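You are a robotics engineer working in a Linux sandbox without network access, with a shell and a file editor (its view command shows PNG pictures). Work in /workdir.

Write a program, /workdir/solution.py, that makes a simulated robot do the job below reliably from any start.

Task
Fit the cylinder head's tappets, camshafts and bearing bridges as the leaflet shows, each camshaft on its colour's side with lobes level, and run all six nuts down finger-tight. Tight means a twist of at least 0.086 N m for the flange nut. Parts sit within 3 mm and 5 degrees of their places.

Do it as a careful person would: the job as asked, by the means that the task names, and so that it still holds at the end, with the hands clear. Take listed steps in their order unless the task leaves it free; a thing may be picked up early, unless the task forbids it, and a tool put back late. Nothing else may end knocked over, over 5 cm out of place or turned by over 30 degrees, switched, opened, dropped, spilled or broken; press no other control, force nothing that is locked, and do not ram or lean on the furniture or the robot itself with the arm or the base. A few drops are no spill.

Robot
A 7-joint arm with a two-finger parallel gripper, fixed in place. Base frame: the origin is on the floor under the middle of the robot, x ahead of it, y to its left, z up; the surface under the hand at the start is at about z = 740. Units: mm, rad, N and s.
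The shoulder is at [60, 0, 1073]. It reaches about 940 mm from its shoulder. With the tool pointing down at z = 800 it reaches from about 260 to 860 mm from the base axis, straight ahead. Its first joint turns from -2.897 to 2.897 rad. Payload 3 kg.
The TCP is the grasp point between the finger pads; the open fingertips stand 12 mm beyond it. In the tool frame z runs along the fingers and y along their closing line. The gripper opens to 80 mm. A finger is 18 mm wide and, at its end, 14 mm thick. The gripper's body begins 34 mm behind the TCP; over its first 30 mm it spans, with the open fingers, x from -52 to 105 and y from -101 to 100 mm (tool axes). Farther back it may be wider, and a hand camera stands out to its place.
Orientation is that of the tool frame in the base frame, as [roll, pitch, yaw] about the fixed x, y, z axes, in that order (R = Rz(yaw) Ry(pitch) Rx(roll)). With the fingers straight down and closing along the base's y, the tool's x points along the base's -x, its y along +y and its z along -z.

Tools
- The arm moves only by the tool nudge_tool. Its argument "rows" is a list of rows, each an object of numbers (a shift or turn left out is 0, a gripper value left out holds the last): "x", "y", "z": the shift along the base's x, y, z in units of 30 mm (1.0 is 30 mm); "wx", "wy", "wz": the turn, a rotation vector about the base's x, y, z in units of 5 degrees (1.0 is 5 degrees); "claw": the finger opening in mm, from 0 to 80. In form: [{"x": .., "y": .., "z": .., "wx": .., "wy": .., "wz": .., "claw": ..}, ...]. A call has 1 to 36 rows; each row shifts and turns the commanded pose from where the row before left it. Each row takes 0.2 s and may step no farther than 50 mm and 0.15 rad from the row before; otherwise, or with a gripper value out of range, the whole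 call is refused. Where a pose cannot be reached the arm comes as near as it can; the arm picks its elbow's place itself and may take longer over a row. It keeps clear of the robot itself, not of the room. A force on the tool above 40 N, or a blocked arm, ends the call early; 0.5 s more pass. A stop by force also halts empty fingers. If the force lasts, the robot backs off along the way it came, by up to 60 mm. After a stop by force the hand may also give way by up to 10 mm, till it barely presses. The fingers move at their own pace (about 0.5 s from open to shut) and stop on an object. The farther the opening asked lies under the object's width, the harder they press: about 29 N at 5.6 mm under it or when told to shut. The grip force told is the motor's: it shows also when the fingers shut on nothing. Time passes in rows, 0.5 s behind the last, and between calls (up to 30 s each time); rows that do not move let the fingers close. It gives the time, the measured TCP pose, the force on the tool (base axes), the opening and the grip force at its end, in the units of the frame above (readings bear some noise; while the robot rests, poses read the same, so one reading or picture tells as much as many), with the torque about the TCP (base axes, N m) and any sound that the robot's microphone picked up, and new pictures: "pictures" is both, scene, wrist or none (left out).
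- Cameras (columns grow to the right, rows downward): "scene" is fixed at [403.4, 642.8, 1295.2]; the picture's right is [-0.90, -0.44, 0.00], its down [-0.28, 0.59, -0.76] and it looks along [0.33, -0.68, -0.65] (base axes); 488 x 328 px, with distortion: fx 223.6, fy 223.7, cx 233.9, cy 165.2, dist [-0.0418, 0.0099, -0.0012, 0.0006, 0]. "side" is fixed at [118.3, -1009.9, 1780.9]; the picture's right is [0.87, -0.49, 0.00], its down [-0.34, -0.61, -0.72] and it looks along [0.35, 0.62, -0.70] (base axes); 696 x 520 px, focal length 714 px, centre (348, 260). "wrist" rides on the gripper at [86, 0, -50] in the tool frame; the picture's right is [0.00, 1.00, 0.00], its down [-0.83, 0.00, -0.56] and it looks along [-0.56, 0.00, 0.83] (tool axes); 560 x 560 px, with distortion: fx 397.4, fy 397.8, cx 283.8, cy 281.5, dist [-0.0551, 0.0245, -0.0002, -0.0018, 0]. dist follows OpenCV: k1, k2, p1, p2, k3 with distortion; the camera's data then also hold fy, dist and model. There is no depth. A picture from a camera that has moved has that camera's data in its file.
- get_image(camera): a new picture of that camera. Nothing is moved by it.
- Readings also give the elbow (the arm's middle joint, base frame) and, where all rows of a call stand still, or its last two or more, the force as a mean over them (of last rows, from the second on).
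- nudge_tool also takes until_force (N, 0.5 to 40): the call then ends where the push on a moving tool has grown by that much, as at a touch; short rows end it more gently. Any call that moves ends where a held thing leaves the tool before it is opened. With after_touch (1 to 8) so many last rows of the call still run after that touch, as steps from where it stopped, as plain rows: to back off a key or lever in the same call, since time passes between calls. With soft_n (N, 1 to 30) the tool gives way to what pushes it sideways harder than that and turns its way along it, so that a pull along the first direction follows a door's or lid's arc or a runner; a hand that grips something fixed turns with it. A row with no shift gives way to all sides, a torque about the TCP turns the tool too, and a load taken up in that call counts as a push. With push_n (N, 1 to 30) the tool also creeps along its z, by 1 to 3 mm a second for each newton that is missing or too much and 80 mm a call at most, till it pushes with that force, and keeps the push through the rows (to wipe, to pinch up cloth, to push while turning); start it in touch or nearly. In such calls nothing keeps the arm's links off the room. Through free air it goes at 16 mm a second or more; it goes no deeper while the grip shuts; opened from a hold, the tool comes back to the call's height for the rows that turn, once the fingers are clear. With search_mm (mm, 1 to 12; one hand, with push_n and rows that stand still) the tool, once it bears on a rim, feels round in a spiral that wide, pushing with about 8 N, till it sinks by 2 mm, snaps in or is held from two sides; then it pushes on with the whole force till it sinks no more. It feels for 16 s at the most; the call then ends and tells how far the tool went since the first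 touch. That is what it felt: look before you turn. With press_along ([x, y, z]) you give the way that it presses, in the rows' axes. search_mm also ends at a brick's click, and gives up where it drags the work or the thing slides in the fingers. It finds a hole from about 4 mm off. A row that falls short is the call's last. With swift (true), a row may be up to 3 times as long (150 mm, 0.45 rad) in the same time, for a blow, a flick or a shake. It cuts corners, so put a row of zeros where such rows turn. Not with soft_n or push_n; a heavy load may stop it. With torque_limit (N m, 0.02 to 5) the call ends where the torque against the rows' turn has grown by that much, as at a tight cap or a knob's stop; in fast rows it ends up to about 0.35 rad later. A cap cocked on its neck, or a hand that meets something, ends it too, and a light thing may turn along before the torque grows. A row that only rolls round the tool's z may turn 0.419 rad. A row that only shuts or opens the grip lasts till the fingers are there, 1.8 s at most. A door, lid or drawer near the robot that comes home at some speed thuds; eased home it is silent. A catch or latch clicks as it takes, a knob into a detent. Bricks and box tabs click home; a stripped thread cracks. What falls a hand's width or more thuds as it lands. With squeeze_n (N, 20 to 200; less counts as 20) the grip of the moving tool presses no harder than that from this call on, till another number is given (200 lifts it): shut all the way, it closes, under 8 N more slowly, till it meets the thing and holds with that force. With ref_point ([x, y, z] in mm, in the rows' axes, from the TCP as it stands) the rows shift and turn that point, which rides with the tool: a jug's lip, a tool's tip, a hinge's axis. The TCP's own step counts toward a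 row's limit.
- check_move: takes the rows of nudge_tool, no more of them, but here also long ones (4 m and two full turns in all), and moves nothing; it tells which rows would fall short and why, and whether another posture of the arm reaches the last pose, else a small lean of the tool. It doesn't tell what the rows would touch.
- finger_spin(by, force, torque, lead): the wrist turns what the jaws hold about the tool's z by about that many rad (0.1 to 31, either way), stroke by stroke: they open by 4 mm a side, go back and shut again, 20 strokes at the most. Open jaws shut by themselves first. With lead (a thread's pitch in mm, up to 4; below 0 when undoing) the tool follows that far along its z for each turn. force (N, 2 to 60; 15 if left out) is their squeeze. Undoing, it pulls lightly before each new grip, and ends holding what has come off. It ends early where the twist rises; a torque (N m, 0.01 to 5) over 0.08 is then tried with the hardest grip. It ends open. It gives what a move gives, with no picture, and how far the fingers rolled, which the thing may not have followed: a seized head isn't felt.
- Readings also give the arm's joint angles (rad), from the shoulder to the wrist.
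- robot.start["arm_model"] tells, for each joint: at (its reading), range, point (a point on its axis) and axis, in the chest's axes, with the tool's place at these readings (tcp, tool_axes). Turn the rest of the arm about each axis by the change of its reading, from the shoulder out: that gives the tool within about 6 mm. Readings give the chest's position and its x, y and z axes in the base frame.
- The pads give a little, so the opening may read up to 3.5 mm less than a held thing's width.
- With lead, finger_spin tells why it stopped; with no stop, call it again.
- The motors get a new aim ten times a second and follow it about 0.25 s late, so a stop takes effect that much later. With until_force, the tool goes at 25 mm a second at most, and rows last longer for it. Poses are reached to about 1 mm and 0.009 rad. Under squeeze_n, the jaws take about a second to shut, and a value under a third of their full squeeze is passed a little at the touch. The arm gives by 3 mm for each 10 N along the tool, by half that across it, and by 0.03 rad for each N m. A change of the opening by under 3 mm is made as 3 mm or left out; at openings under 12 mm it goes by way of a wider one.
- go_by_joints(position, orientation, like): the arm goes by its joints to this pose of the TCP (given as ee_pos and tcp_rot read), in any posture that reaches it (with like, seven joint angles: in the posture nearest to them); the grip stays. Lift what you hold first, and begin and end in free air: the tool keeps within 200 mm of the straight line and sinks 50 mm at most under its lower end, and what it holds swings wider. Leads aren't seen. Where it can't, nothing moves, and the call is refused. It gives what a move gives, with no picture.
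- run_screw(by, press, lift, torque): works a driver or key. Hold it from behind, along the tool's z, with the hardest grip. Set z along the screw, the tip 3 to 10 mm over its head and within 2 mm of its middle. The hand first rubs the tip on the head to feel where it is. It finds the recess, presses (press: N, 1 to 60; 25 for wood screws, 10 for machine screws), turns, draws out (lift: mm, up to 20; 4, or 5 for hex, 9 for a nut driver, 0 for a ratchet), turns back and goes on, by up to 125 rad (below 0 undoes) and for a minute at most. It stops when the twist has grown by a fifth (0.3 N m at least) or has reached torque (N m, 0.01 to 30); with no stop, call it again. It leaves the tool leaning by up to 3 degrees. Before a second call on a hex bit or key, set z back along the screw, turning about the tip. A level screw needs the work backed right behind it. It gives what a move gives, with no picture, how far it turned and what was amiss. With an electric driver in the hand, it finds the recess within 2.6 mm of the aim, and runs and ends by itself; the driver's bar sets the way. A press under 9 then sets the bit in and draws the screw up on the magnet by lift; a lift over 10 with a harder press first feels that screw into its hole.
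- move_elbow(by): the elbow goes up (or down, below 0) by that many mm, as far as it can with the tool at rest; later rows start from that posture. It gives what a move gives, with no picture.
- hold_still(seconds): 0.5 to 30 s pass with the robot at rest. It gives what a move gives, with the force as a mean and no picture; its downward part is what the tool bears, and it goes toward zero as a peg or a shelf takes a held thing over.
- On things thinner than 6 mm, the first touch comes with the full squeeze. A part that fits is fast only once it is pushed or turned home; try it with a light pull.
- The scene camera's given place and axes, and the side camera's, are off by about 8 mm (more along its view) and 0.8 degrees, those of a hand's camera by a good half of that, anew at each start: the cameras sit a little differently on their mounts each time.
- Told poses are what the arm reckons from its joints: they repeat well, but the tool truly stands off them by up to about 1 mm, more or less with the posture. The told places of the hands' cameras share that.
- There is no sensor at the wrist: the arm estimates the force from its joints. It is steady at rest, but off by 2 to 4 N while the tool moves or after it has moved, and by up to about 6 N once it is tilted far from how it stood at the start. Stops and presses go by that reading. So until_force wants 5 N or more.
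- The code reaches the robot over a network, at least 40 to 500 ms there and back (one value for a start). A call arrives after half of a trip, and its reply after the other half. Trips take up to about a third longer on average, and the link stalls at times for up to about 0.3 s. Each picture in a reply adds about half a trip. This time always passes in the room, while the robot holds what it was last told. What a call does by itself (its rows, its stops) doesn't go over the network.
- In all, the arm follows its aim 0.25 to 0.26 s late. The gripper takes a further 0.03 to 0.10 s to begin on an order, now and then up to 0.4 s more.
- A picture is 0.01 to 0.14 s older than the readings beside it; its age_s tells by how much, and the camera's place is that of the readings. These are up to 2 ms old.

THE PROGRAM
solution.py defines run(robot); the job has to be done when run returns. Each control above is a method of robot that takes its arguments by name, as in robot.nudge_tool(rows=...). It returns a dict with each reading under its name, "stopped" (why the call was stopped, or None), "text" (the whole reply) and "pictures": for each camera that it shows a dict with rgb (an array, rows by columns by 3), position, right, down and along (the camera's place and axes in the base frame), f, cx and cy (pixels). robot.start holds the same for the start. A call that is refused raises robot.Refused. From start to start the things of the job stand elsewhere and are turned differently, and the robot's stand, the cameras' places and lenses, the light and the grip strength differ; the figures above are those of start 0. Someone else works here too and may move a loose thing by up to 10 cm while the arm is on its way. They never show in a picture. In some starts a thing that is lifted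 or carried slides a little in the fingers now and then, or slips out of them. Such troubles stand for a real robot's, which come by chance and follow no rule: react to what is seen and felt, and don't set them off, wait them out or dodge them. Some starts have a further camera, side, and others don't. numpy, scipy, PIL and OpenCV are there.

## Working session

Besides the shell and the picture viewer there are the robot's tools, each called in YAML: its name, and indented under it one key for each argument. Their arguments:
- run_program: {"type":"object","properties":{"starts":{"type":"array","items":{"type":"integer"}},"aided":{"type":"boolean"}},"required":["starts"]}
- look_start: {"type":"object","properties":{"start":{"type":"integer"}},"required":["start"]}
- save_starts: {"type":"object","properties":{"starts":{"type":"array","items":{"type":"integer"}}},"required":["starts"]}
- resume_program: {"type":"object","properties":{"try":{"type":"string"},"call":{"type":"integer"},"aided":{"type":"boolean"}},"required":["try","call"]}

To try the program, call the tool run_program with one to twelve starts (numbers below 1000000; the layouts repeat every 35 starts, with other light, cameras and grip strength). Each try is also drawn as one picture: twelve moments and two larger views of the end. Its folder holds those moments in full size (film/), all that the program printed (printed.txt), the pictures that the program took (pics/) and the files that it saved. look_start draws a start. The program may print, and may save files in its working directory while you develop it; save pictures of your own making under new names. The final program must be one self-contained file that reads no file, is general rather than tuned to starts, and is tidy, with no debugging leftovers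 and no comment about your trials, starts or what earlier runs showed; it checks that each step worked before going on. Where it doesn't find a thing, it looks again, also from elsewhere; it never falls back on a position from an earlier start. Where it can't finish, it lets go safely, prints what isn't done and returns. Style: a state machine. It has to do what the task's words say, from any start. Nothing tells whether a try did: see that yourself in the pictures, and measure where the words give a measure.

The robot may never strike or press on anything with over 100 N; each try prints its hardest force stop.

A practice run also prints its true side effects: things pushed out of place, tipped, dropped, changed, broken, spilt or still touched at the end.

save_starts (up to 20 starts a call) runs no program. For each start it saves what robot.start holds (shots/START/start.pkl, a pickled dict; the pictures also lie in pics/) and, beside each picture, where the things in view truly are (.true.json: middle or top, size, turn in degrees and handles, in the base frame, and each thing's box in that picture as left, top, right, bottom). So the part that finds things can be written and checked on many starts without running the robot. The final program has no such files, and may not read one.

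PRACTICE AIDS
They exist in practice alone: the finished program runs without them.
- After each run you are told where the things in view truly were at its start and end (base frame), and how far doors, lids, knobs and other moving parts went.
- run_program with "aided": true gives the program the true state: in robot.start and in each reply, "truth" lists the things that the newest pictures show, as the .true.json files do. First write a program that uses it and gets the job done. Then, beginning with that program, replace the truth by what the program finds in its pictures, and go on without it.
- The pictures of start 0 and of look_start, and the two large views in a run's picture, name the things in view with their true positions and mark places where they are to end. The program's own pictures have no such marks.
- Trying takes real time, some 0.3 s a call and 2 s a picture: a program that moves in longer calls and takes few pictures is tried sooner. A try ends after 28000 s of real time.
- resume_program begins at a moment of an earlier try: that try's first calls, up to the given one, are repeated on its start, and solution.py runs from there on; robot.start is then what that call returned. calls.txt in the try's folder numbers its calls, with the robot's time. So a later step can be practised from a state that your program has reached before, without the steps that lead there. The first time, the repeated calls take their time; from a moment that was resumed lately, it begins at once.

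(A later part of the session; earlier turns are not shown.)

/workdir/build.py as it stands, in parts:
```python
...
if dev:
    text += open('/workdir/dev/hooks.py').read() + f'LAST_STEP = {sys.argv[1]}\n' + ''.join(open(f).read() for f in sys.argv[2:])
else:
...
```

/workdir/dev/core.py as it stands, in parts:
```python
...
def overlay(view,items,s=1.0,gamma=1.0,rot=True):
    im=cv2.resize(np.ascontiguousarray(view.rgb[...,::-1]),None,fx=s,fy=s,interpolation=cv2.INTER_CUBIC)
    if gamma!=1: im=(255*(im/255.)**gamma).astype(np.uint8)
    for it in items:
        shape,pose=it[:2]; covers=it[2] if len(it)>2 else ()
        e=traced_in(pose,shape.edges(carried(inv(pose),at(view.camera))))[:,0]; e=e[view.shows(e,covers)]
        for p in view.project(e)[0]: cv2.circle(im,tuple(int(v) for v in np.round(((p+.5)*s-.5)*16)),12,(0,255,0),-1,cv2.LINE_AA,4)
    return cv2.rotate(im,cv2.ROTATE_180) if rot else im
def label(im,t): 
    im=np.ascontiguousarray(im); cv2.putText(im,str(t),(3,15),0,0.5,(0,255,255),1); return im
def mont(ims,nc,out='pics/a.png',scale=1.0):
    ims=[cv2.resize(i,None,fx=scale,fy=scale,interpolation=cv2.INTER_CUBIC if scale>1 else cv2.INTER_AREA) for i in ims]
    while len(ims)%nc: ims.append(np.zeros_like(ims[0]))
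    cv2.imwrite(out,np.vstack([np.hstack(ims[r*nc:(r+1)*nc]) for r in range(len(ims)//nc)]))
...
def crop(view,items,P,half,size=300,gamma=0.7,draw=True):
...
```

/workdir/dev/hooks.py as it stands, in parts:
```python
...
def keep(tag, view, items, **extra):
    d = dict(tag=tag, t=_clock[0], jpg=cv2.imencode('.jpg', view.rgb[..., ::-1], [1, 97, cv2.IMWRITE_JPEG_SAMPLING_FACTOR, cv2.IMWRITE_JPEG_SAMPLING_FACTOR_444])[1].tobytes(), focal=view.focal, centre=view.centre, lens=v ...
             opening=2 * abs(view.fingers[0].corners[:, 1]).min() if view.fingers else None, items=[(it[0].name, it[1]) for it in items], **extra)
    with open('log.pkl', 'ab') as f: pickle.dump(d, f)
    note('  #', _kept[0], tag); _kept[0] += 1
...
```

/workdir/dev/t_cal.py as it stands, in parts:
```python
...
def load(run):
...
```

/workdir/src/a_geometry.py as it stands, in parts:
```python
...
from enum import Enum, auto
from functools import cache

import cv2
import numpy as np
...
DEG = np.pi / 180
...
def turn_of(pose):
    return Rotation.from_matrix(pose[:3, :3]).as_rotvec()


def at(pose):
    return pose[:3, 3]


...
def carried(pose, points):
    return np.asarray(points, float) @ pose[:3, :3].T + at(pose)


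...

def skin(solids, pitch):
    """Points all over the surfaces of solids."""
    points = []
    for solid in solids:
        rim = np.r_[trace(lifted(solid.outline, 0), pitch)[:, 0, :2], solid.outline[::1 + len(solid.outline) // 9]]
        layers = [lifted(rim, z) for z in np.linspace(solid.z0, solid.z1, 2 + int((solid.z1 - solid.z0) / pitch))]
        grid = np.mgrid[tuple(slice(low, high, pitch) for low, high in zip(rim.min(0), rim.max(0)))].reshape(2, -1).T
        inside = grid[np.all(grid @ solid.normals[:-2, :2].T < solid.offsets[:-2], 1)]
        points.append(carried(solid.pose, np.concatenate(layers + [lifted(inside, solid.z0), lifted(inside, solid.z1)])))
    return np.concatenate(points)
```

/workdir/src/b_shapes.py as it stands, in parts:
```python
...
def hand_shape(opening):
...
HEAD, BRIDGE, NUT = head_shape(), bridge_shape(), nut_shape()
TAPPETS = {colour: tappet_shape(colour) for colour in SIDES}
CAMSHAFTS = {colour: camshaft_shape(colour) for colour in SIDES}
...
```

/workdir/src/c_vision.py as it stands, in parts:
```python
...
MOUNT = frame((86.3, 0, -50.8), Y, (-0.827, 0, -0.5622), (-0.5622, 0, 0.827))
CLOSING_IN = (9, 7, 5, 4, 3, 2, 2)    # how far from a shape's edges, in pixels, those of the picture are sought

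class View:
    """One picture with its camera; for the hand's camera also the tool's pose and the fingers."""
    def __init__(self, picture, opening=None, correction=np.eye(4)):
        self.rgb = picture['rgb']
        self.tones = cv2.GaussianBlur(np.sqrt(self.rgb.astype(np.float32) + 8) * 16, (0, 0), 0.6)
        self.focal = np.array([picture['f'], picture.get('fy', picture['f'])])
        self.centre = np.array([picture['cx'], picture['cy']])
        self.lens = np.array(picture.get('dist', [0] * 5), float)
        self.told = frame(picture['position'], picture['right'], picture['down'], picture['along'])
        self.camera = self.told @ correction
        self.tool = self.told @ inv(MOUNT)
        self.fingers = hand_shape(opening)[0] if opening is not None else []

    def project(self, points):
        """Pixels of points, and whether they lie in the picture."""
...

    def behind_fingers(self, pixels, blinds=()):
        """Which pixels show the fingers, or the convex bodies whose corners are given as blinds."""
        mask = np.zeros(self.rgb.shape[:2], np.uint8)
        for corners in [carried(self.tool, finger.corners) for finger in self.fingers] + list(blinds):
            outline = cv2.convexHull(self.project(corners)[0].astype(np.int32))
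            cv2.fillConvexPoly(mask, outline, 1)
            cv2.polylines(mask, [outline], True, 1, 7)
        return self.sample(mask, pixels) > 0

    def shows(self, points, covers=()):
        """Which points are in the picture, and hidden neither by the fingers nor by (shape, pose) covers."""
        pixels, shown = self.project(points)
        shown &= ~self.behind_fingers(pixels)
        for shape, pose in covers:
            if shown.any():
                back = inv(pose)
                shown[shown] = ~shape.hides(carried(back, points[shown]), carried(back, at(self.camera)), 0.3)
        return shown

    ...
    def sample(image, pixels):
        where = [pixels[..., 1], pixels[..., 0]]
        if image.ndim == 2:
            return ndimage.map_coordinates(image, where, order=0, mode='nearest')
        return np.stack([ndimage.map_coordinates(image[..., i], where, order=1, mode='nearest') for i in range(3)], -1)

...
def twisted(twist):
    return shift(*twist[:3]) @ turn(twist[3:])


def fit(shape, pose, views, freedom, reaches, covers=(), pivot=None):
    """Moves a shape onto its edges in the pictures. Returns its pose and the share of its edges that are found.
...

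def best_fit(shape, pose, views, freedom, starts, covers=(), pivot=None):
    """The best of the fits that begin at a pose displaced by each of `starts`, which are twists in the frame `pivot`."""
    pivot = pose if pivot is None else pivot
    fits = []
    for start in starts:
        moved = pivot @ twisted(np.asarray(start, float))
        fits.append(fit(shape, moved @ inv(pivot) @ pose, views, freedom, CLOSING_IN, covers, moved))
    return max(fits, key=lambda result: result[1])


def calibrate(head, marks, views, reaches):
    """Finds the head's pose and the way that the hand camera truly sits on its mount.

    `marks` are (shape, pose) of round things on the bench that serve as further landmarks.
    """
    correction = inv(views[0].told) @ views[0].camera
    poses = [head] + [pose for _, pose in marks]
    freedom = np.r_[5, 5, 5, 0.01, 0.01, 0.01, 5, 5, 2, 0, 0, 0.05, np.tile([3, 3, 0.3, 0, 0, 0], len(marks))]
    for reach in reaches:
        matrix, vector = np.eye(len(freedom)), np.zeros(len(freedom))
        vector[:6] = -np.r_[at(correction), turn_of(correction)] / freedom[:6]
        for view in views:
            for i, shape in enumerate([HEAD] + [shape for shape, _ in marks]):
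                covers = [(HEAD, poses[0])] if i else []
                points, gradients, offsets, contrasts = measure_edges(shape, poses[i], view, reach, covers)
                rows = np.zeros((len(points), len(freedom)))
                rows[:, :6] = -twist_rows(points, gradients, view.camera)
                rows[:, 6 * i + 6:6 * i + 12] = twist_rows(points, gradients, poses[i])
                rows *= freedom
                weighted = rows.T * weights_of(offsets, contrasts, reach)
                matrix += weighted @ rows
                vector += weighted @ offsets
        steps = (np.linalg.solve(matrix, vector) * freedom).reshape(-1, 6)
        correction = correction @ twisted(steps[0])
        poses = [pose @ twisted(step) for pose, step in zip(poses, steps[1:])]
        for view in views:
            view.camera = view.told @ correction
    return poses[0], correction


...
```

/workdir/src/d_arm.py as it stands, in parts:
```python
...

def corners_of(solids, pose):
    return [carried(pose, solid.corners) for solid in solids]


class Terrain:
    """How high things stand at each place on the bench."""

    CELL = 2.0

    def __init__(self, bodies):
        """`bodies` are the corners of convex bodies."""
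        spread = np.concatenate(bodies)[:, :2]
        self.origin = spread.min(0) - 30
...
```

```bash
cd /workdir; grep -v '==\|  #' runs/009_start0/notes.txt | sed 's/stopped in row.*//; s/  */ /g' | cut -c1-170 | head -175
```

```text
14 guess 0.98 [562. -98. 840.]
14 seen 1.13 [ 572. -103. 840.]
28 cal [ 574.6 -100.4 840.5][ -0. -0. -90.1] [0.9 0.6 5.8][0.4 0.2 0.5]
44 cal [ 574.6 -100.4 840.5][ 0. 0. -90.] [0.5 1. 5.8][0.4 0.3 0.4]
44 have blue camshaft 1 [319. 28.]0.78
44 have red camshaft 1 [305. 101.]0.83
44 have bridge 3 [-345. -83.]1.59 [-283. -136.]1.55 [-210. -83.]1.46
44 have blue tappet 4 [-408. -53.]1.61 [-340. 90.]1.58 [-259. 44.]1.57 [-145. 128.]1.55
44 have red tappet 4 [-402. 42.]1.60 [-276. 146.]1.59 [-321. 36.]1.57 [-178. 78.]1.54
44 have nut 6 [ 288. -195.]1.50 [ 258. -118.]1.39 [ 212. -115.]1.31 [ 160. -197.]1.25 [157. -55.]1.24 [ 129. -125.]1.19
44 move blue tappet [-340.1 89.8 -87. ] fit c1.4 [-180. -0. 0.] -> [-31. 40. -5.] [-180. -0. -0.]
71 peek q0.88 [0.1 0.4 0.1][0. 0. 0.]
74 down 0.00 [1. 0.1 0.2][-0.2 0.1 0. ]
76 grip 30.90 29.10
77 held blue tappet q0.88 [-0.3 0.1 -0.1][ 0. -0.2 0. ] w 30.90
83 held blue tappet q0.83 [-0.3 0.1 0.2][-0. -0.4 0. ] w 30.90
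83 head q0.66 [-0.3 -0.2 0.2][0. 0. 0.]
83 align [-0.9 0.6 -0.7][ 0. -0.1 -0. ] 1.10
84 held blue tappet q0.82 [-0.3 0.1 0.2][-0. -0.2 0. ] w 30.90
84 head q0.67 [-0.4 -0.2 0.1][0. 0. 0.]
84 align [-0.3 0.1 0.2][ 0. -0.2 -0. ] 0.34
87 insert 0.00 gap 9.32 [-0.2 -0.3 -9.3][-0.2 -0.3 0.1] [0.1, 1.0, 0.4] None
89 head q0.73 [-0.3 -0.1 0.4][ 0. 0. -0.]
89 verify q0.92 [-0.1 -0. -0.1][ 0.1 -0. 0. ]
89 move blue tappet [-407.8 -53.5 -87. ] fit c1.5 [135. -10. -0.] -> [-69. 40. -5.] [-180. -10. -0.]
93 peek q0.92 [-0.3 -0. 0.1][0. 0. 0.]
97 down 0.00 [ 1.8 0.8 -0.1][-0.1 0.1 0.5]
98 grip 30.90 29.00
99 held blue tappet q0.79 [-1.2 0.1 0. ][ 0.1 -0.4 -0. ] w 30.90
104 held blue tappet q0.78 [-1.3 0.1 0.1][ 0.2 -0.4 -0. ] w 30.90
104 head q0.52 [-0.2 -0.2 0.1][0. 0. 0.]
104 align [-0.9 0.1 -0.4][-0.2 -0.4 -0.2] 0.91
105 held blue tappet q0.76 [-1.3 0.1 0.1][ 0.2 -0.4 -0. ] w 30.90
105 head q0.48 [-0.2 -0.3 0.1][0. 0. 0.]
105 align [-0.4 0.5 0.1][ 0.1 0.1 -0.2] 0.58
106 held blue tappet q0.77 [-1.3 0.1 0.1][ 0.2 -0.4 -0. ] w 30.90
106 head q0.51 [-0.2 -0.2 0.2][0. 0. 0.]
106 align [-0.4 0.5 -0.1][0.2 0.1 0.3] 0.53
108 held blue tappet q0.78 [-1.3 0.1 0.1][ 0.2 -0.4 -0. ] w 30.90
108 head q0.49 [-0.1 -0.5 -0. ][0. 0. 0.]
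108 align [ 0.3 -0.6 0. ][ 0. -0.1 -0.1] 0.67
111 insert 0.00 gap 9.52 [-1.6 -0.5 -9.4][-0. -0. 0.1] [-0.2, 2.0, -0.9] None
114 head q0.74 [-0.3 -0.3 0. ][0. 0. 0.]
114 verify q0.85 [ 0.1 -0.2 -0.1][-0. 0.3 0. ]
114 move blue tappet [-259.2 43.8 -87. ] fit c1.3 [105. -0. 0.] -> [31. 40. -5.] [ 0. -0. 0.]
116 peek q0.86 [-0.2 0.3 0.1][0. 0. 0.]
120 down 0.00 [1.2 0.4 0.8][-0.2 0.1 -0.1]
121 grip 31.10 28.70
122 held blue tappet q0.87 [-1.1 0.1 -0.9][ 0.3 -0.6 -0. ] w 31.10
130 held blue tappet q0.90 [-1.1 0.2 -0.8][ 0.6 -0.2 -0. ] w 31.10
130 head q0.63 [-0.3 0.1 0.4][ 0. 0. -0.]
130 align [ 1.8 0.3 -0.6][-0.1 -0.3 0.1] 1.81
132 held blue tappet q0.93 [-1.2 0.2 -0.7][ 0.6 -0.3 -0. ] w 31.10
132 head q0.66 [-0.4 0.1 0.5][ 0. 0. -0.]
132 align [ 0. -0.4 -0.2][-0.2 -0.1 0.1] 0.37
134 insert 0.00 gap 8.46 [ 0. 0.7 -8.5][ 0. -0.1 0.4] [1.1, 2.0, -1.6] None
136 head q0.74 [-0.3 0.2 0.3][ 0. 0. -0.]
136 verify q0.99 [-0.1 -0.1 0. ][ 0. -0.3 -0. ]
136 move blue tappet [-145. 128. -87.] fit c1.4 [ 0. -0. 0.] -> [69. 40. -5.] [ 0. -0. 0.]
140 peek q0.85 [-0.1 0.6 0.2][0. 0. 0.]
144 down 0.00 [-0.6 -1.8 1.3][-0.3 -0.1 0.2]
145 grip 31.10 28.90
146 STOP 
146 LOST 
152 have blue camshaft 1 [319. 28.]0.78
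152 have red camshaft 1 [305. 101.]0.83
152 have bridge 3 [-345. -83.]1.59 [-283. -136.]1.55 [-210. -83.]1.46
152 have blue tappet 1 [-144. 128.]1.62
152 have red tappet 4 [-402. 42.]1.60 [-276. 146.]1.60 [-179. 78.]1.60 [-321. 36.]1.53
152 have nut 6 [ 288. -195.]1.50 [ 258. -118.]1.39 [ 212. -115.]1.31 [ 160. -197.]1.25 [157. -55.]1.24 [ 129. -125.]1.19 [-377. -21.]1.23 [-340. -42.]1.05
152 move blue tappet [-143.6 128.2 -87. ] fit c1.5 [ 0. -0. 0.] -> [69. 40. -5.] [ 0. -0. 0.]
161 peek q0.87 [-0.4 1.1 -0. ][0. 0. 0.]
164 down 0.00 [ 0.6 0.2 -0.1][ 0.1 0.2 -0.1]
166 grip 30.90 29.10
167 held blue tappet q0.88 [-0.8 0.1 -0.4][ 0.1 -0.3 -0. ] w 30.90
173 held blue tappet q0.90 [-0.9 0.1 -0.4][ 0.1 -0.3 -0. ] w 30.90
173 head q0.64 [-0.5 0. 0.4][ 0. 0. -0.]
173 align [ 1.1 0.8 -0.2][-0.3 0.3 0.4] 1.44
174 held blue tappet q0.90 [-0.9 0.1 -0.3][ 0.1 -0.3 -0. ] w 30.90
174 head q0.66 [-0.3 0. 0.4][ 0. 0. -0.]
174 align [-0.6 -0.4 -0.5][-0. -0.3 -0.1] 0.74
175 held blue tappet q0.91 [-0.9 0.1 -0.3][ 0.1 -0.3 0. ] w 30.90
175 head q0.67 [-0.6 0.1 0.3][ 0. 0. -0.]
175 align [0. 0.1 0.4][ 0.2 0.1 -0.1] 0.07
178 insert 0.00 gap 9.23 [ 0.1 0.2 -9.2][-0.1 -0. 0.1] [0.0, 1.8, 0.2] None
180 head q0.73 [-0.5 0.1 0.3][ 0. 0. -0.]
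180 verify q0.97 [-0.1 0.1 -0. ][-0. -0.2 0. ]
180 move red tappet [-401.6 41.8 -87. ] fit c1.2 [-45. -0. -0.] -> [-69. -40. -5.] [ 0. -0. 0.]
185 peek q0.89 [-0.4 1. 0.3][0. 0. 0.]
189 down 0.00 [ 0.2 -0.2 1. ][0.1 0. 0.2]
190 grip 26.90 28.90
191 held red tappet q0.90 [-0.8 0. -0.7][-0.1 -0.4 -0. ] w 26.90
196 held red tappet q0.95 [-0.9 0.1 1.8][-0.2 -0.2 -0. ] w 26.90
196 head q0.38 [-0.4 -0.1 0.4][ 0. 0. -0.]
196 align [ 0.5 0.8 -3.5][-0. -0.1 0. ] 0.98
197 held red tappet q0.94 [-0.9 0.1 1.8][-0.2 -0.3 -0. ] w 26.90
197 head q0.49 [-0.4 0.2 0.6][ 0. 0. -0.]
197 align [0.4 0.6 0.2][-0. -0.1 0. ] 0.69
198 held red tappet q0.90 [-0.8 0.1 1.8][-0.3 -0.4 -0. ] w 26.90
198 head q0.49 [-0.4 0.1 0.4][ 0. 0. -0.]
198 align [-0.2 -0.4 -0.1][0.2 0.5 0. ] 0.44
199 held red tappet q0.94 [-0.9 0.1 1.8][-0.3 -0.4 -0. ] w 26.90
199 head q0.50 [-0.5 0.1 0.4][ 0. 0. -0.]
199 align [-0.2 -0.4 -0.2][0. 0. 0.1] 0.49
201 insert 0.00 gap 9.26 [ 0.4 -0.3 -9.3][-0.2 0.1 -0. ] [2.4, 1.8, 0.2] None
204 head q0.72 [-0.4 0.1 0.3][ 0. 0. -0.]
204 verify q0.99 [-0.2 -0. -0.3][-0.1 -0.5 -0. ]
204 move red tappet [-276.4 145.8 -87. ] fit c1.2 [-60. -0. -0.] -> [-31. -40. -5.] [ 0. -0. 0.]
208 peek q0.87 [-0. 0.8 0.4][0. 0. 0.]
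211 down 0.00 [ 0.9 -0.8 0.6][-0.1 0.1 0.1]
212 grip 26.70 29.20
214 held red tappet q0.93 [-0.9 0. -0.4][ 0.1 -0.1 -0. ] w 26.70
218 held red tappet q0.93 [-1.1 0. -0.3][ 0.1 -0.3 -0. ] w 26.70
218 head q0.68 [-0.5 0.1 0.4][ 0. 0. -0.]
218 align [ 0.5 2.1 -1.4][-0. 0.1 0.3] 2.16
219 held red tappet q0.92 [-1. 0. -0.4][ 0.1 -0.1 -0. ] w 26.70
219 head q0.69 [-0.5 0.1 0.5][ 0. 0. -0.]
219 align [-0.1 -0.8 0.1][-0.1 -0.1 -0.1] 0.78
220 held red tappet q0.94 [-1. 0. -0.4][ 0. -0.1 -0. ] w 26.70
220 head q0.68 [-0.4 0.1 0.3][ 0. 0. -0.]
220 align [-0.6 0.5 0.1][ 0. -0.1 -0.2] 0.81
221 held red tappet q0.94 [-1. 0.1 -0.4][ 0.1 -0. -0. ] w 26.70
221 head q0.71 [-0.3 0.1 0.6][ 0. 0. -0.]
221 align [ 0.3 0.1 -0. ][ 0.2 0.3 -0.2] 0.40
224 insert 0.00 gap 8.49 [ 0.3 0.1 -8.5][ 0.1 0.2 -0.3] [1.6, 1.4, 0.2] None
227 head q0.76 [-0.5 0.1 0.2][ 0. 0. -0.]
227 verify q0.96 [-0.1 0.1 0.1][-0.1 -0.2 -0. ]
227 move red tappet [-320.9 36.2 -87. ] fit c1.1 [-45. -0. -0.] -> [ 31. -40. -5.] [ 0. -0. 0.]
230 peek q0.88 [-0.4 0.7 0.2][0. 0. 0.]
234 down 0.00 [1.6 0. 1.2][ 0.3 -0.1 0.1]
235 grip 27.10 29.40
236 held red tappet q0.33 [ 2.2 0.1 -1.9][-0. -7.7 0. ] w 27.10
242 held red tappet q0.37 [ 2.5 0.1 -2.1][-0.1 -7.4 -0. ] w 27.10
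242 head q0.55 [-0.3 0.1 0.3][ 0. 0. -0.]
242 align [-0.2 2.1 -1.1][0. 0.3 0.2] 2.12
243 held red tappet q0.35 [ 2.4 0.1 -2. ][-0. -7.7 -0. ] w 27.10
243 head q0.62 [-0.4 -0.1 0.5][ 0. 0. -0.]
243 align [-0.2 0. -0.2][-0.3 -0.2 0.2] 0.23
244 held red tappet q0.35 [-1.4 0.1 3.3][-0.2 13.7 0. ] w 27.10
244 head q0.57 [-0.4 0.2 0.6][ 0. 0. -0.]
244 align [-0.3 -0. -0.3][-0.2 -0.2 -0.3] 0.36
245 held red tappet q0.36 [ 2.5 0.1 -2. ][-0. -7.7 -0. ] w 27.10
245 head q0.66 [-0.3 -0.1 0.5][ 0. 0. -0.]
245 align [ 0.7 -0.6 0.6][0.5 0. 0.2] 0.93
249 insert 5.54 gap 14.61 [ 1.7 0.7 -14.6][ 0. -0.1 0.3] [0.9, 1.9, 0.1] 
256 STOP 
256 search gap 3.41 [ 2.7 0.8 -3.4][ 0.1 -0.1 0. ] ut the tool's z of: [1.571, -4.887]
the tool went since the first touch: [0.5, 0.5, 0.1]
chest position: [0.1, 0.0, 1072.9]
chest axes: [[1.0, 0.0, 0.0], [0.0, 1.0, 0.0], [0.0, 0.0, 1.0]]

259 head q0.72 [-0.3 0.2 0.3][ 0. 0. -0.]
259 verify q0.97 [-0.1 -0.2 -0.1][ 0.1 -0.3 -0. ]
259 move red tappet [-178.6 77.9 -87. ] fit c1.3 [-75. -0. -0.] -> [ 69. -40. -5.] [ 0. -0. 0.]
262 peek q0.88 [0.1 0.1 0.4][0. 0. 0.]
266 down 0.00 [-0.1 0.6 0.6][0.2 0. 0.2]
267 grip 26.90 28.80
268 held red tappet q0.87 [ 0.7 0.1 -0.2][-0. -0.1 -0. ] w 26.90
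273 held red tappet q0.90 [ 0.6 0.1 -0.1][-0. -0.2 -0. ] w 26.90
273 head q0.58 [-0.5 0.2 0.5][ 0. 0. -0.]
273 align [ 1.5 0.2 -1.1][0.2 0.3 0. ] 1.55
274 held red tappet q0.91 [ 0.8 0.1 -0.2][-0. -0.1 -0. ] w 26.90
274 head q0.61 [-0.6 -0.1 0.5][ 0. 0. -0.]
274 align [-0.6 -0.2 -0.1][-0. -0.3 0. ] 0.71
275 held red tappet q0.94 [ 0.8 0.1 -0.2][-0. -0. -0.] w 26.90
275 head q0.60 [-0.4 0.2 0.3][ 0. 0. -0.]
275 align [ 0.3 0.1 -0.2][-0.2 0.1 0. ] 0.40
278 insert 0.00 gap 8.97 [ 0.2 0.1 -9. ][0.2 0.1 0. ] [0.1, 2.4, 0.8] None
280 head q0.67 [-0.3 0.1 0.5][ 0. 0. -0.]
280 verify q0.97 [-0.1 -0.3 0.1][ 0.2 -0.3 -0. ]
280 move bridge [-209.9 -83.2 -89. ] fit c10.4 [-157.7 -12. 0. ] -> aside [-67.7 -12. -0. ]
290 peek q0.84 [ 0.2 -0.8 0.4][ 0. 0. -0.]
294 down 0.00 [0.2 0.7 1.3][ 0.1 -0.1 0. ]
295 grip 17.80 29.20
296 held bridge q0.79 [-2.1 0.1 -0.2][ 0.1 -0.7 0.3] w 17.80
```

```bash
cd /workdir; cat > dev/logs.py <<'E'
from core import *
SH={s.name:s for s in [HEAD,BRIDGE,NUT,*TAPPETS.values(),*CAMSHAFTS.values()]}
def entries(run):
    out=[]
    with open(f'runs/{run}/log.pkl','rb') as f:
        while True:
            try: out.append(pickle.load(f))
            except EOFError: return out
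def view_of(e):
    rgb=cv2.imdecode(np.frombuffer(e['jpg'],np.uint8),1)[...,::-1].copy(); T=e['told']
    v=View(dict(rgb=rgb,f=e['focal'][0],fy=e['focal'][1],cx=e['centre'][0],cy=e['centre'][1],dist=e['lens'],position=at(T),right=T[:3,0],down=T[:3,1],along=T[:3,2]),e['opening'],inv(T)@e['camera'])
    return v
def items_of(e): return [(SH[n],p) for n,p in e['items']]
E
cat > dev/v.py <<'E'
from logs import *
# v.py [-s scale] [-c cols] [-z half] [-n] run:idx,idx ...
a=sys.argv[1:]; sc=0.8; nc=4; zoom=None; draw=True; ims=[]
while a[0][0]=='-':
    o=a.pop(0)
    if o=='-n': draw=False
    elif o=='-s': sc=float(a.pop(0))
    elif o=='-c': nc=int(a.pop(0))
    elif o=='-z': zoom=float(a.pop(0))
for spec in a:
    run,idx=spec.split(':'); E=entries(run)
    for i in ([k for k,e in enumerate(E) if e['tag']==idx] if idx.isalpha() else map(int,idx.split(','))):
        e=E[i]; v=view_of(e); it=items_of(e)
        im=crop(v,it,at(it[-1][1]) if it else at(v.tool),zoom,560,draw=draw) if zoom else overlay(v,it if draw else [],gamma=0.75)
        ims.append(label(cv2.resize(im,None,fx=sc,fy=sc,interpolation=cv2.INTER_AREA),f'{run} {i} {e["tag"]} {e["t"]:.0f}'))
mont(ims,min(nc,len(ims)))
E
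cat > n <<'E'
#!/bin/bash
# n run from to : notes between robot times
awk -v a=${2:-0} -v b=${3:-99999} '$1>=a && $1<=b' /workdir/runs/$1/notes.txt | grep -v '==' | sed 's/the force on the tool changed.*/TOUCH/; s/  */ /g; s/\[ /[/g' | cut -c1-${4:-170}
E
chmod +x n; ./n 009_start0 145 147; ./n 009_start0 235 257 | grep '#\|STOP'; ./n 009_start0 296 | grep -v '#\|head q\|have'
```

```text
145 grip 31.10 28.90
146 STOP stopped in row 4: the held thing left the tool; the commanded pose is now the measured one [703.0, 43.9, 795.0] [-0.8, 2.2, -0.4]
146 LOST stopped in row 4: the held thing left the tool; the commanded pose is now the measured one [703. 43.9 795. ]
236 # 77 held
242 # 78 held
242 # 79 align
243 # 80 held
243 # 81 align
244 # 82 held
244 # 83 align
245 # 84 held
245 # 85 align
249 # 86 in
256 STOP stopped in row 5: it sank and bears again, or is held from two sides; the commanded pose is now the measured one [535.3, -128.4, 852.4] [0.3, 1.4, 0.1]
296 held bridge q0.79 [-2.1 0.1 -0.2][0.1 -0.7 0.3] w 17.80
298 STOP stopped in row 5: the held thing left the tool; the commanded pose is now the measured one [474.8, 121.3, 838.4] [0.9, 3.1, 0.6]
298 LOST stopped in row 5: the held thing left the tool; the commanded pose is now the measured one [474.8 121.3 838.4]
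303 move blue camshaft [319.2 28.1 -58.3] fit c0.7 [101.5 -0. 0. ] -> [0. 40. 24.] [-180. -0. -0.]
311 peek q0.73 [-0.6 -0.1 -0.2][-0.8 -0. -0. ]
316 down 0.00 [0.4 -0. -0.5][0.2 0.1 0. ]
317 grip 21.60 28.90
319 held blue camshaft q0.76 [0.5 0.2 0.8][3. -10. 0.3] w 21.60
325 held blue camshaft q0.60 [0.6 0.2 0.7][4.4 -10.1 0.4] w 21.60
325 align [-0.5 -0.8 -0.2][-1.4 -0. -0.3] 0.95
326 held blue camshaft q0.69 [0.6 0.3 0.6][5.9 -10.4 0.5] w 21.60
326 align [-0. 0.3 0.3][-1.5 0.3 -0.3] 0.39
327 held blue camshaft q0.71 [0.6 0.4 0.7][6.5 -10.4 0.6] w 21.60
327 align [-0.1 -0.2 -0.1][-0.5 0.1 -0.1] 0.17
329 held blue camshaft q0.76 [0.6 0.4 0.7][6.8 -10.4 0.6] w 21.60
329 align [-0.2 -0.1 -0.2][-0.4 0.2 -0. ] 0.24
333 insert 0.00 gap 0.27 [-0.7 -0.5 -0.5][0.3 0.1 0.1] [0.9, 2.5, -2.7] None
336 verify q0.75 [0. -0. 0.2][-0.5 -0.2 0. ]
336 move red camshaft [304.5 100.6 -58.3] fit c0.7 [101.4 -0. -0. ] -> [0. -40. 24.] [-180. -0. -0.]
339 peek q0.71 [-0.3 -0.8 -0.2][-0.5 0. 0. ]
344 down 0.00 [-0.8 -0.3 -0.3][0. -0.1 -0. ]
345 grip 21.60 28.80
347 held red camshaft q0.62 [0.6 0.1 0.8][2.4 -11. 0.3] w 21.60
352 held red camshaft q0.76 [0.7 0.3 0.8][5.1 -11.1 0.4] w 21.60
352 align [-0. -0.5 0.6][-2.7 0.1 -0.3] 0.19
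353 held red camshaft q0.76 [0.7 0.4 0.6][6.2 -11.3 0.5] w 21.60
353 align [-0.2 -0.2 -0.1][-1.3 0.2 -0.1] 0.18
354 held red camshaft q0.78 [0.7 0.4 0.7][6.5 -11.2 0.6] w 21.60
354 align [-0.4 -0.2 0. ][-0. -0. -0.4] 0.61
356 held red camshaft q0.77 [0.7 0.4 0.7][6.6 -11.3 0.6] w 21.60
356 align [0.9 -0.1 0.3][-0.4 -0.2 0.1] 0.89
360 insert 0.00 gap 0.05 [0.5 -0.4 0. ][-0. 0.2 -0.1] [-0.2, 2.3, -0.2] None
364 verify q0.84 [1.3 0.2 0.7][-1.2 -0.2 -0. ]
364 move bridge [-344.9 -83.2 -89. ] fit c1.5 [-165. -0. -0.] -> [0. 0. 35.] [90. -0. 0.]
368 peek q0.03 [-4.2 -0.1 0. ][0. 0. 1.2]
373 move bridge [-340.5 1.4 -89. ] fit c1.3 [15.1 -0. -0. ] -> [0. 0. 35.] [90. -0. 0.]
378 peek q0.94 [0.4 -0.1 0.4][0. 0. -0.1]
381 down 0.00 [0.3 0.4 -2. ][-0. 0. -0.1]
382 grip 17.80 28.60
384 held bridge q0.86 [-0.5 0.1 1.9][-0. -0.3 0.1] w 17.80
389 held bridge q0.87 [-0.5 0.1 1.5][0. -0.4 0.1] w 17.80
389 align [-1.1 0.7 2.4][0.1 0.4 0. ] 1.20
390 held bridge q0.83 [-0.4 0.1 2.2][0. 0.3 0.2] w 17.80
390 align [0.1 -0.8 -0.2][-0.1 -0.8 -0. ] 0.74
391 held bridge q0.85 [-0.6 0. 0.9][0. -1.1 0.2] w 17.80
391 align [0.5 0. 0.5][-0. 1.4 -0. ] 0.73
392 held bridge q0.86 [-0.5 0.1 1.3][0.1 -0.6 0.1] w 17.80
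392 align [-0.2 -0. -0.5][0.2 -0.5 0.1] 0.29
400 insert 4.70 gap 0.90 [-0.8 -0.4 -0.9][0.1 0.1 0.1] [0.2, 3.0, 0.5] stopped in row 3: TOUCH
403 verify q0.84 [0.6 -0.1 0.7][-0.2 0. -0. ]
403 move bridge [-283.2 -136.4 -89. ] fit c1.2 [-3.5 -0. 0. ] -> [100. 0. 35.] [90. -0. 0.]
406 peek q0.86 [0.6 0.2 0.5][0. 0. -0.]
410 down 0.00 [0.8 0.1 -0.5][0.1 0.2 -0. ]
411 grip 17.80 28.90
413 held bridge q0.81 [-1.2 0.1 0.8][0. -0.4 0. ] w 17.80
419 held bridge q0.82 [-1.4 0.1 1. ][0. -2.2 0. ] w 17.80
419 align [-0.4 0.5 0.1][-0.2 1.8 0. ] 0.52
420 held bridge q0.80 [-1.3 0.2 2. ][0. -1.1 -0.1] w 17.80
420 align [-0. 0.2 -1.1][-0.3 -1.3 0.1] 0.33
421 held bridge q0.82 [-1.5 0.2 0.3][0. -3.1 -0. ] w 17.80
421 align [0.1 -0.2 1.2][0.5 2. 0.2] 0.48
422 held bridge q0.80 [-1.4 0.2 1.6][0.1 -1.6 -0.1] w 17.80
422 align [-0.7 0.3 -0.7][-0.5 -1.3 -0.2] 1.07
428 insert 4.17 gap 1.61 [-1.2 1.3 -1.6][-0.1 0. 0.2] [0.2, 1.8, 2.5] stopped in row 21: TOUCH
431 verify q0.73 [-0.6 0.2 0.9][-0.4 -0.1 -0.3]
431 move bridge [-211.1 -84.6 -89. ] drag c9.0 [1.8 -0. 0. ] -> aside [91.8 -0. 0. ]
435 peek q0.93 [0.5 0.5 0.4][0. 0. -0.1]
439 down 0.00 [-0.4 -0.3 -0.7][-0.2 0.4 -0. ]
440 grip 17.80 28.70
451 move bridge [-209. -124.3 -89. ] fit c3.1 [-178.1 -0. -0. ] -> [-100. 0. 35.] [90. -0. 0.]
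455 peek q0.75 [0.2 -0. 0.2][0. 0. 0.]
459 down 0.00 [0.5 0.2 -0.2][-0.3 -0.1 -0.2]
460 grip 17.80 29.50
461 held bridge q0.81 [0.1 0.1 -0.2][0. -0.3 0.2] w 17.80
468 held bridge q0.79 [-0.1 0.1 -1.1][0. -1.2 0.2] w 17.80
468 align [0.8 0.9 1.8][-0. 0.8 0.4] 1.23
469 held bridge q0.87 [-0. 0.1 -0.9][0.1 -0.9 0.2] w 17.80
469 align [-0.7 -0.7 -0. ][0.2 -0.2 -0. ] 1.03
470 held bridge q0.83 [-0.1 0.1 -1.3][0. -1.5 0.2] w 17.80
470 align [-0.2 0.5 -0.1][0.2 0.4 -0.1] 0.48
471 held bridge q0.83 [-0.1 0.1 -1.5][0. -1.6 0.2] w 17.80
471 align [-0.1 0.4 0.8][-0. 0.1 -0.1] 0.40
477 insert 5.18 gap 2.21 [-1. 0.4 -2.2][0.1 -0.3 0. ] [1.0, 1.8, 1.0] stopped in row 3: TOUCH
480 verify q0.79 [0.3 -0.2 1.1][-0.4 0. 0.1]
```

```bash
cd /workdir; ./n 009_start0 315 336 | grep '#' | tr '\n' ' '; ./n 009_start0 410 431 | grep '#' | tr '\n' ' '; python3 dev/v.py -n 009_start0:76,77,79,86,87,74,64,65
```

```text
319 # 103 held 325 # 104 held 325 # 105 align 326 # 106 held 326 # 107 align 327 # 108 held 327 # 109 align 329 # 110 held 329 # 111 align 333 # 112 in 336 # 113 verify 413 # 142 held 419 # 143 held 419 # 144 align 420 # 145 held 420 # 146 align 421 # 147 held 421 # 148 align 422 # 149 held 422 # 150 align 428 # 151 in 431 # 152 verify 
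```

View /workdir/pics/a.png

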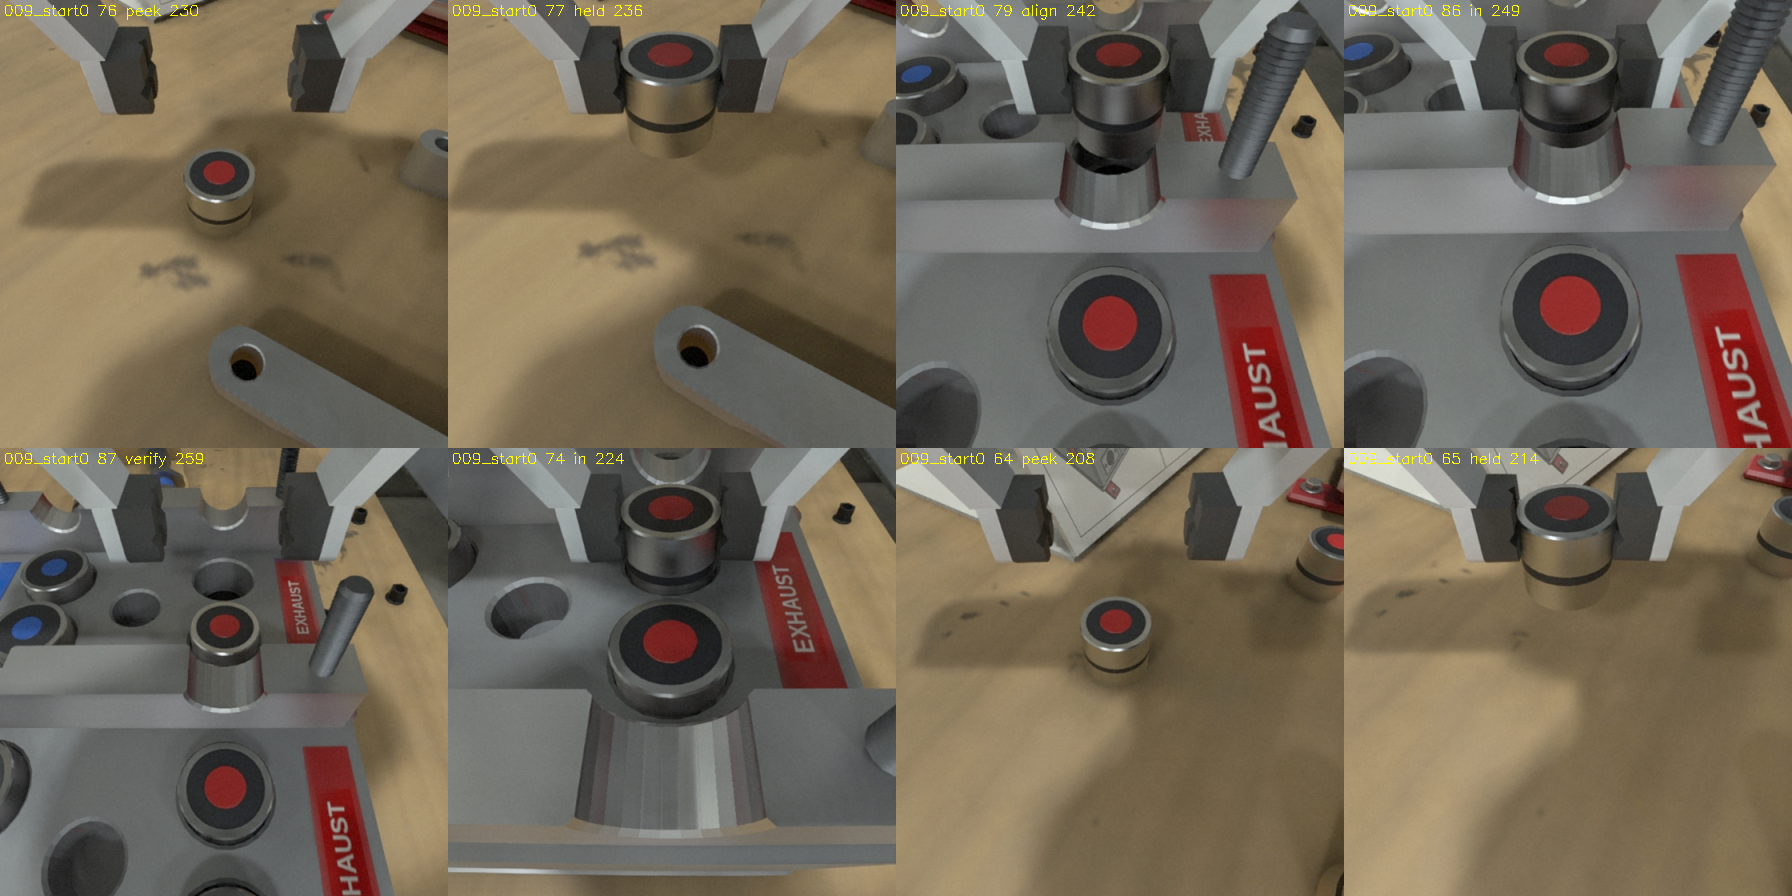

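```bash
cd /workdir; python3 - <<'E'
s=open('src/c_vision.py').read()
a=s.index('def best_fit('); b=s.index('def calibrate(')
s=s[:a]+'''def twists(x=(0,), y=(0,), z=(0,), roll=(0,), pitch=(0,), yaw=(0,)):
    """All combinations of some shifts and of some turns, which are given in degrees."""
    return np.array(list(product(x, y, z, roll, pitch, yaw))) * [1, 1, 1, DEG, DEG, DEG]


def best_fit(shape, pose, views, freedom, starts, covers=(), pivot=None):
    """The best of the fits that begin at a pose displaced by each of the twists `starts`, in the frame `pivot`.

    Of fits that are about as good, the one that is displaced the least is taken.
    """
    pivot = pose if pivot is None else pivot

    def tried(start, reaches):
        found, quality = fit(shape, start, views, freedom, reaches, covers, start @ inv(pose) @ pivot)
        change = inv(pivot) @ found @ inv(pose) @ pivot
        return quality - 0.004 * norm(at(change)) - 0.15 * norm(turn_of(change)[:2]), found, quality

    rough = sorted((tried(pivot @ twisted(start) @ inv(pivot) @ pose, (7, 5, 3)) for start in starts), key=lambda r: -r[0])
    return max((tried(found, CLOSING_IN) for _, found, _ in rough[:4]), key=lambda r: r[0])[1:]


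'''+s[b:]
s=s.replace("CLOSING_IN = (9, 7, 5, 4, 3, 2, 2) ","CLOSING_IN = (5, 4, 3, 3, 2, 2) ")
s=s.replace('''        mask = np.zeros(self.rgb.shape[:2], np.uint8)
        for corners in [carried(self.tool, finger.corners) for finger in self.fingers] + list(blinds):
            outline = cv2.convexHull(self.project(corners)[0].astype(np.int32))
            cv2.fillConvexPoly(mask, outline, 1)
            cv2.polylines(mask, [outline], True, 1, 7)
        return self.sample(mask, pixels) > 0
''','''        mask = np.zeros(self.rgb.shape[:2], np.uint8)
        for corners in bodies:
            outline = cv2.convexHull(self.project(corners)[0].astype(np.int32))
            cv2.fillConvexPoly(mask, outline, 1)
            cv2.polylines(mask, [outline], True, 1, 7)
        return mask
''').replace('''    def behind_fingers(self, pixels, blinds=()):
        """Which pixels show the fingers, or the convex bodies whose corners are given as blinds."""
''','''    def silhouette(self, bodies):
        """A mask of the pixels that show convex bodies, which are given by their corners."""
''').replace('''    def shows(self''','''    def blinded(self, pixels, blinds=()):
        """Which pixels show the fingers, or one of the convex bodies `blinds`."""
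        return self.sample(self.fingers | self.silhouette(blinds) if blinds else self.fingers, pixels) > 0

    def shows(self''').replace('behind_fingers','blinded').replace('''        self.fingers = hand_shape(opening)[0] if opening is not None else []
''','''        self.opening = opening  #dev
        self.fingers = self.silhouette(corners_of(hand_shape(opening)[0], self.tool) if opening is not None else ())
''')
open('src/c_vision.py','w').write(s)
s=open('src/d_arm.py').read()
a=s.index('def corners_of'); b=s.index('class Terrain'); co=s[a:b]; s=s[:a]+s[b:]
open('src/d_arm.py','w').write(s)
s=open('src/a_geometry.py').read()
s=s.replace("def skin(",co+"def skin(").replace("from functools import cache\n","from functools import cache\nfrom itertools import product\n")
open('src/a_geometry.py','w').write(s)
s=open('dev/hooks.py').read()
s=s.replace("opening=2 * abs(view.fingers[0].corners[:, 1]).min() if view.fingers else None","opening=view.opening")
open('dev/hooks.py','w').write(s)
E
cat > dev/t_x.py <<'E'
from logs import *
for run in ('009_start0','009_start13'):
  E=entries(run); last=None; out=[]
  for i,e in enumerate(E):
    if e['tag']=='peek': first=True
    if e['tag']!='held' or not first: continue
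    first=False
    v=view_of(e); sh,p0=items_of(e)[0]; t=time.time()
    cam='cam' in sh.name; br='bri' in sh.name
    st=twists(x=(0,-3,3),z=(0,-3,3,7),pitch=(0,-7,7,-14,14))
    fr=(2,0.3,1.5,0.15 if cam else 0.01,0.008 if br else 0.05,0.01)
    p,q=best_fit(sh,e['prior'],[v],fr,st,pivot=v.tool)
    d=inv(v.tool)@p@inv(e['prior'])@v.tool
    print(i,sh.name,f'{q:.2f}',at(d).round(1),(turn_of(d)/DEG).round(1),f'{time.time()-t:.1f}s')
E
python3 dev/t_x.py
```

```text
12 blue tappet 0.86 [-0.4  0.1 -0. ] [ 0.  -0.4  0. ] 0.2s
20 blue tappet 0.80 [-0.5  0.2 -0.4] [ 0.2 -0.3 -0.1] 0.2s
32 blue tappet 0.88 [-1.1  0.2 -0.9] [ 0.6 -0.6 -0. ] 0.2s
43 blue tappet 0.85 [-1.   0.1 -0.3] [ 0.1 -0.5  0. ] 0.3s
53 red tappet 0.92 [-1.   0.1 -0.6] [-0.  -0.4 -0. ] 0.2s
65 red tappet 0.92 [-0.9  0.  -0.4] [ 0.1 -0.3 -0. ] 0.3s
77 red tappet 0.94 [-1.9  0.1 -1.3] [-0.4 -0.3 -0. ] 0.2s
89 red tappet 0.85 [ 0.6  0.1 -0.1] [-0.  -0.3 -0. ] 0.3s
99 bridge 0.85 [-1.6  0.1 -0.5] [ 0.1 -0.6  0.3] 0.2s
103 blue camshaft 0.77 [0.5 0.3 0.8] [  6.7 -10.2   0.7] 0.7s
115 red camshaft 0.67 [0.6 0.3 0.7] [  8.  -11.1   0.9] 0.7s
130 bridge 0.86 [-0.5  0.1  2.1] [-0.  -0.1  0.1] 0.2s
142 bridge 0.83 [-1.2  0.1  1.2] [-0.1  0.   0. ] 0.2s
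157 bridge 0.81 [-0.1  0.1 -0.1] [-0.  -0.2  0.2] 0.2s
12 blue tappet 0.95 [1.  0.  0.9] [-0.  -0.4 -0. ] 0.3s
25 blue tappet 0.87 [-0.5  0.   0.7] [ 0.  -0.5 -0. ] 0.2s
37 blue tappet 0.95 [-0.3 -0.   0.2] [-0.2 -0.5 -0. ] 0.3s
49 blue tappet 0.91 [ 0.1  0.  -0.2] [ 0.3 -0.5 -0. ] 0.3s
61 red tappet 0.92 [ 0.7 -0.1 -0.3] [-0.1 -0.6 -0. ] 0.3s
73 red tappet 0.97 [ 0.6 -0.1 -0.8] [-0.2 -0.2 -0. ] 0.3s
85 red tappet 0.98 [ 0.  -0.  -0.7] [-0.3 -0.5 -0. ] 0.3s
97 red tappet 0.86 [-1.1  0.  -1.1] [-0.4 -0.6  0.1] 0.3s
109 blue camshaft 0.68 [-0.5  0.2 -1.6] [ 1.9 -3.3 -0. ] 0.7s
121 red camshaft 0.70 [-0.4  0.2 -0.8] [ 4.2 -4.   0.1] 0.6s
136 bridge 0.91 [0.5 0.  0.4] [ 0.  -0.1  0.1] 0.2s
148 bridge 0.93 [-0.3  0.1  1.3] [ 0.  -0.4  0.1] 0.2s
160 bridge 0.78 [0.1 0.  2.2] [-0.1 -0.7  0.3] 0.2s
```

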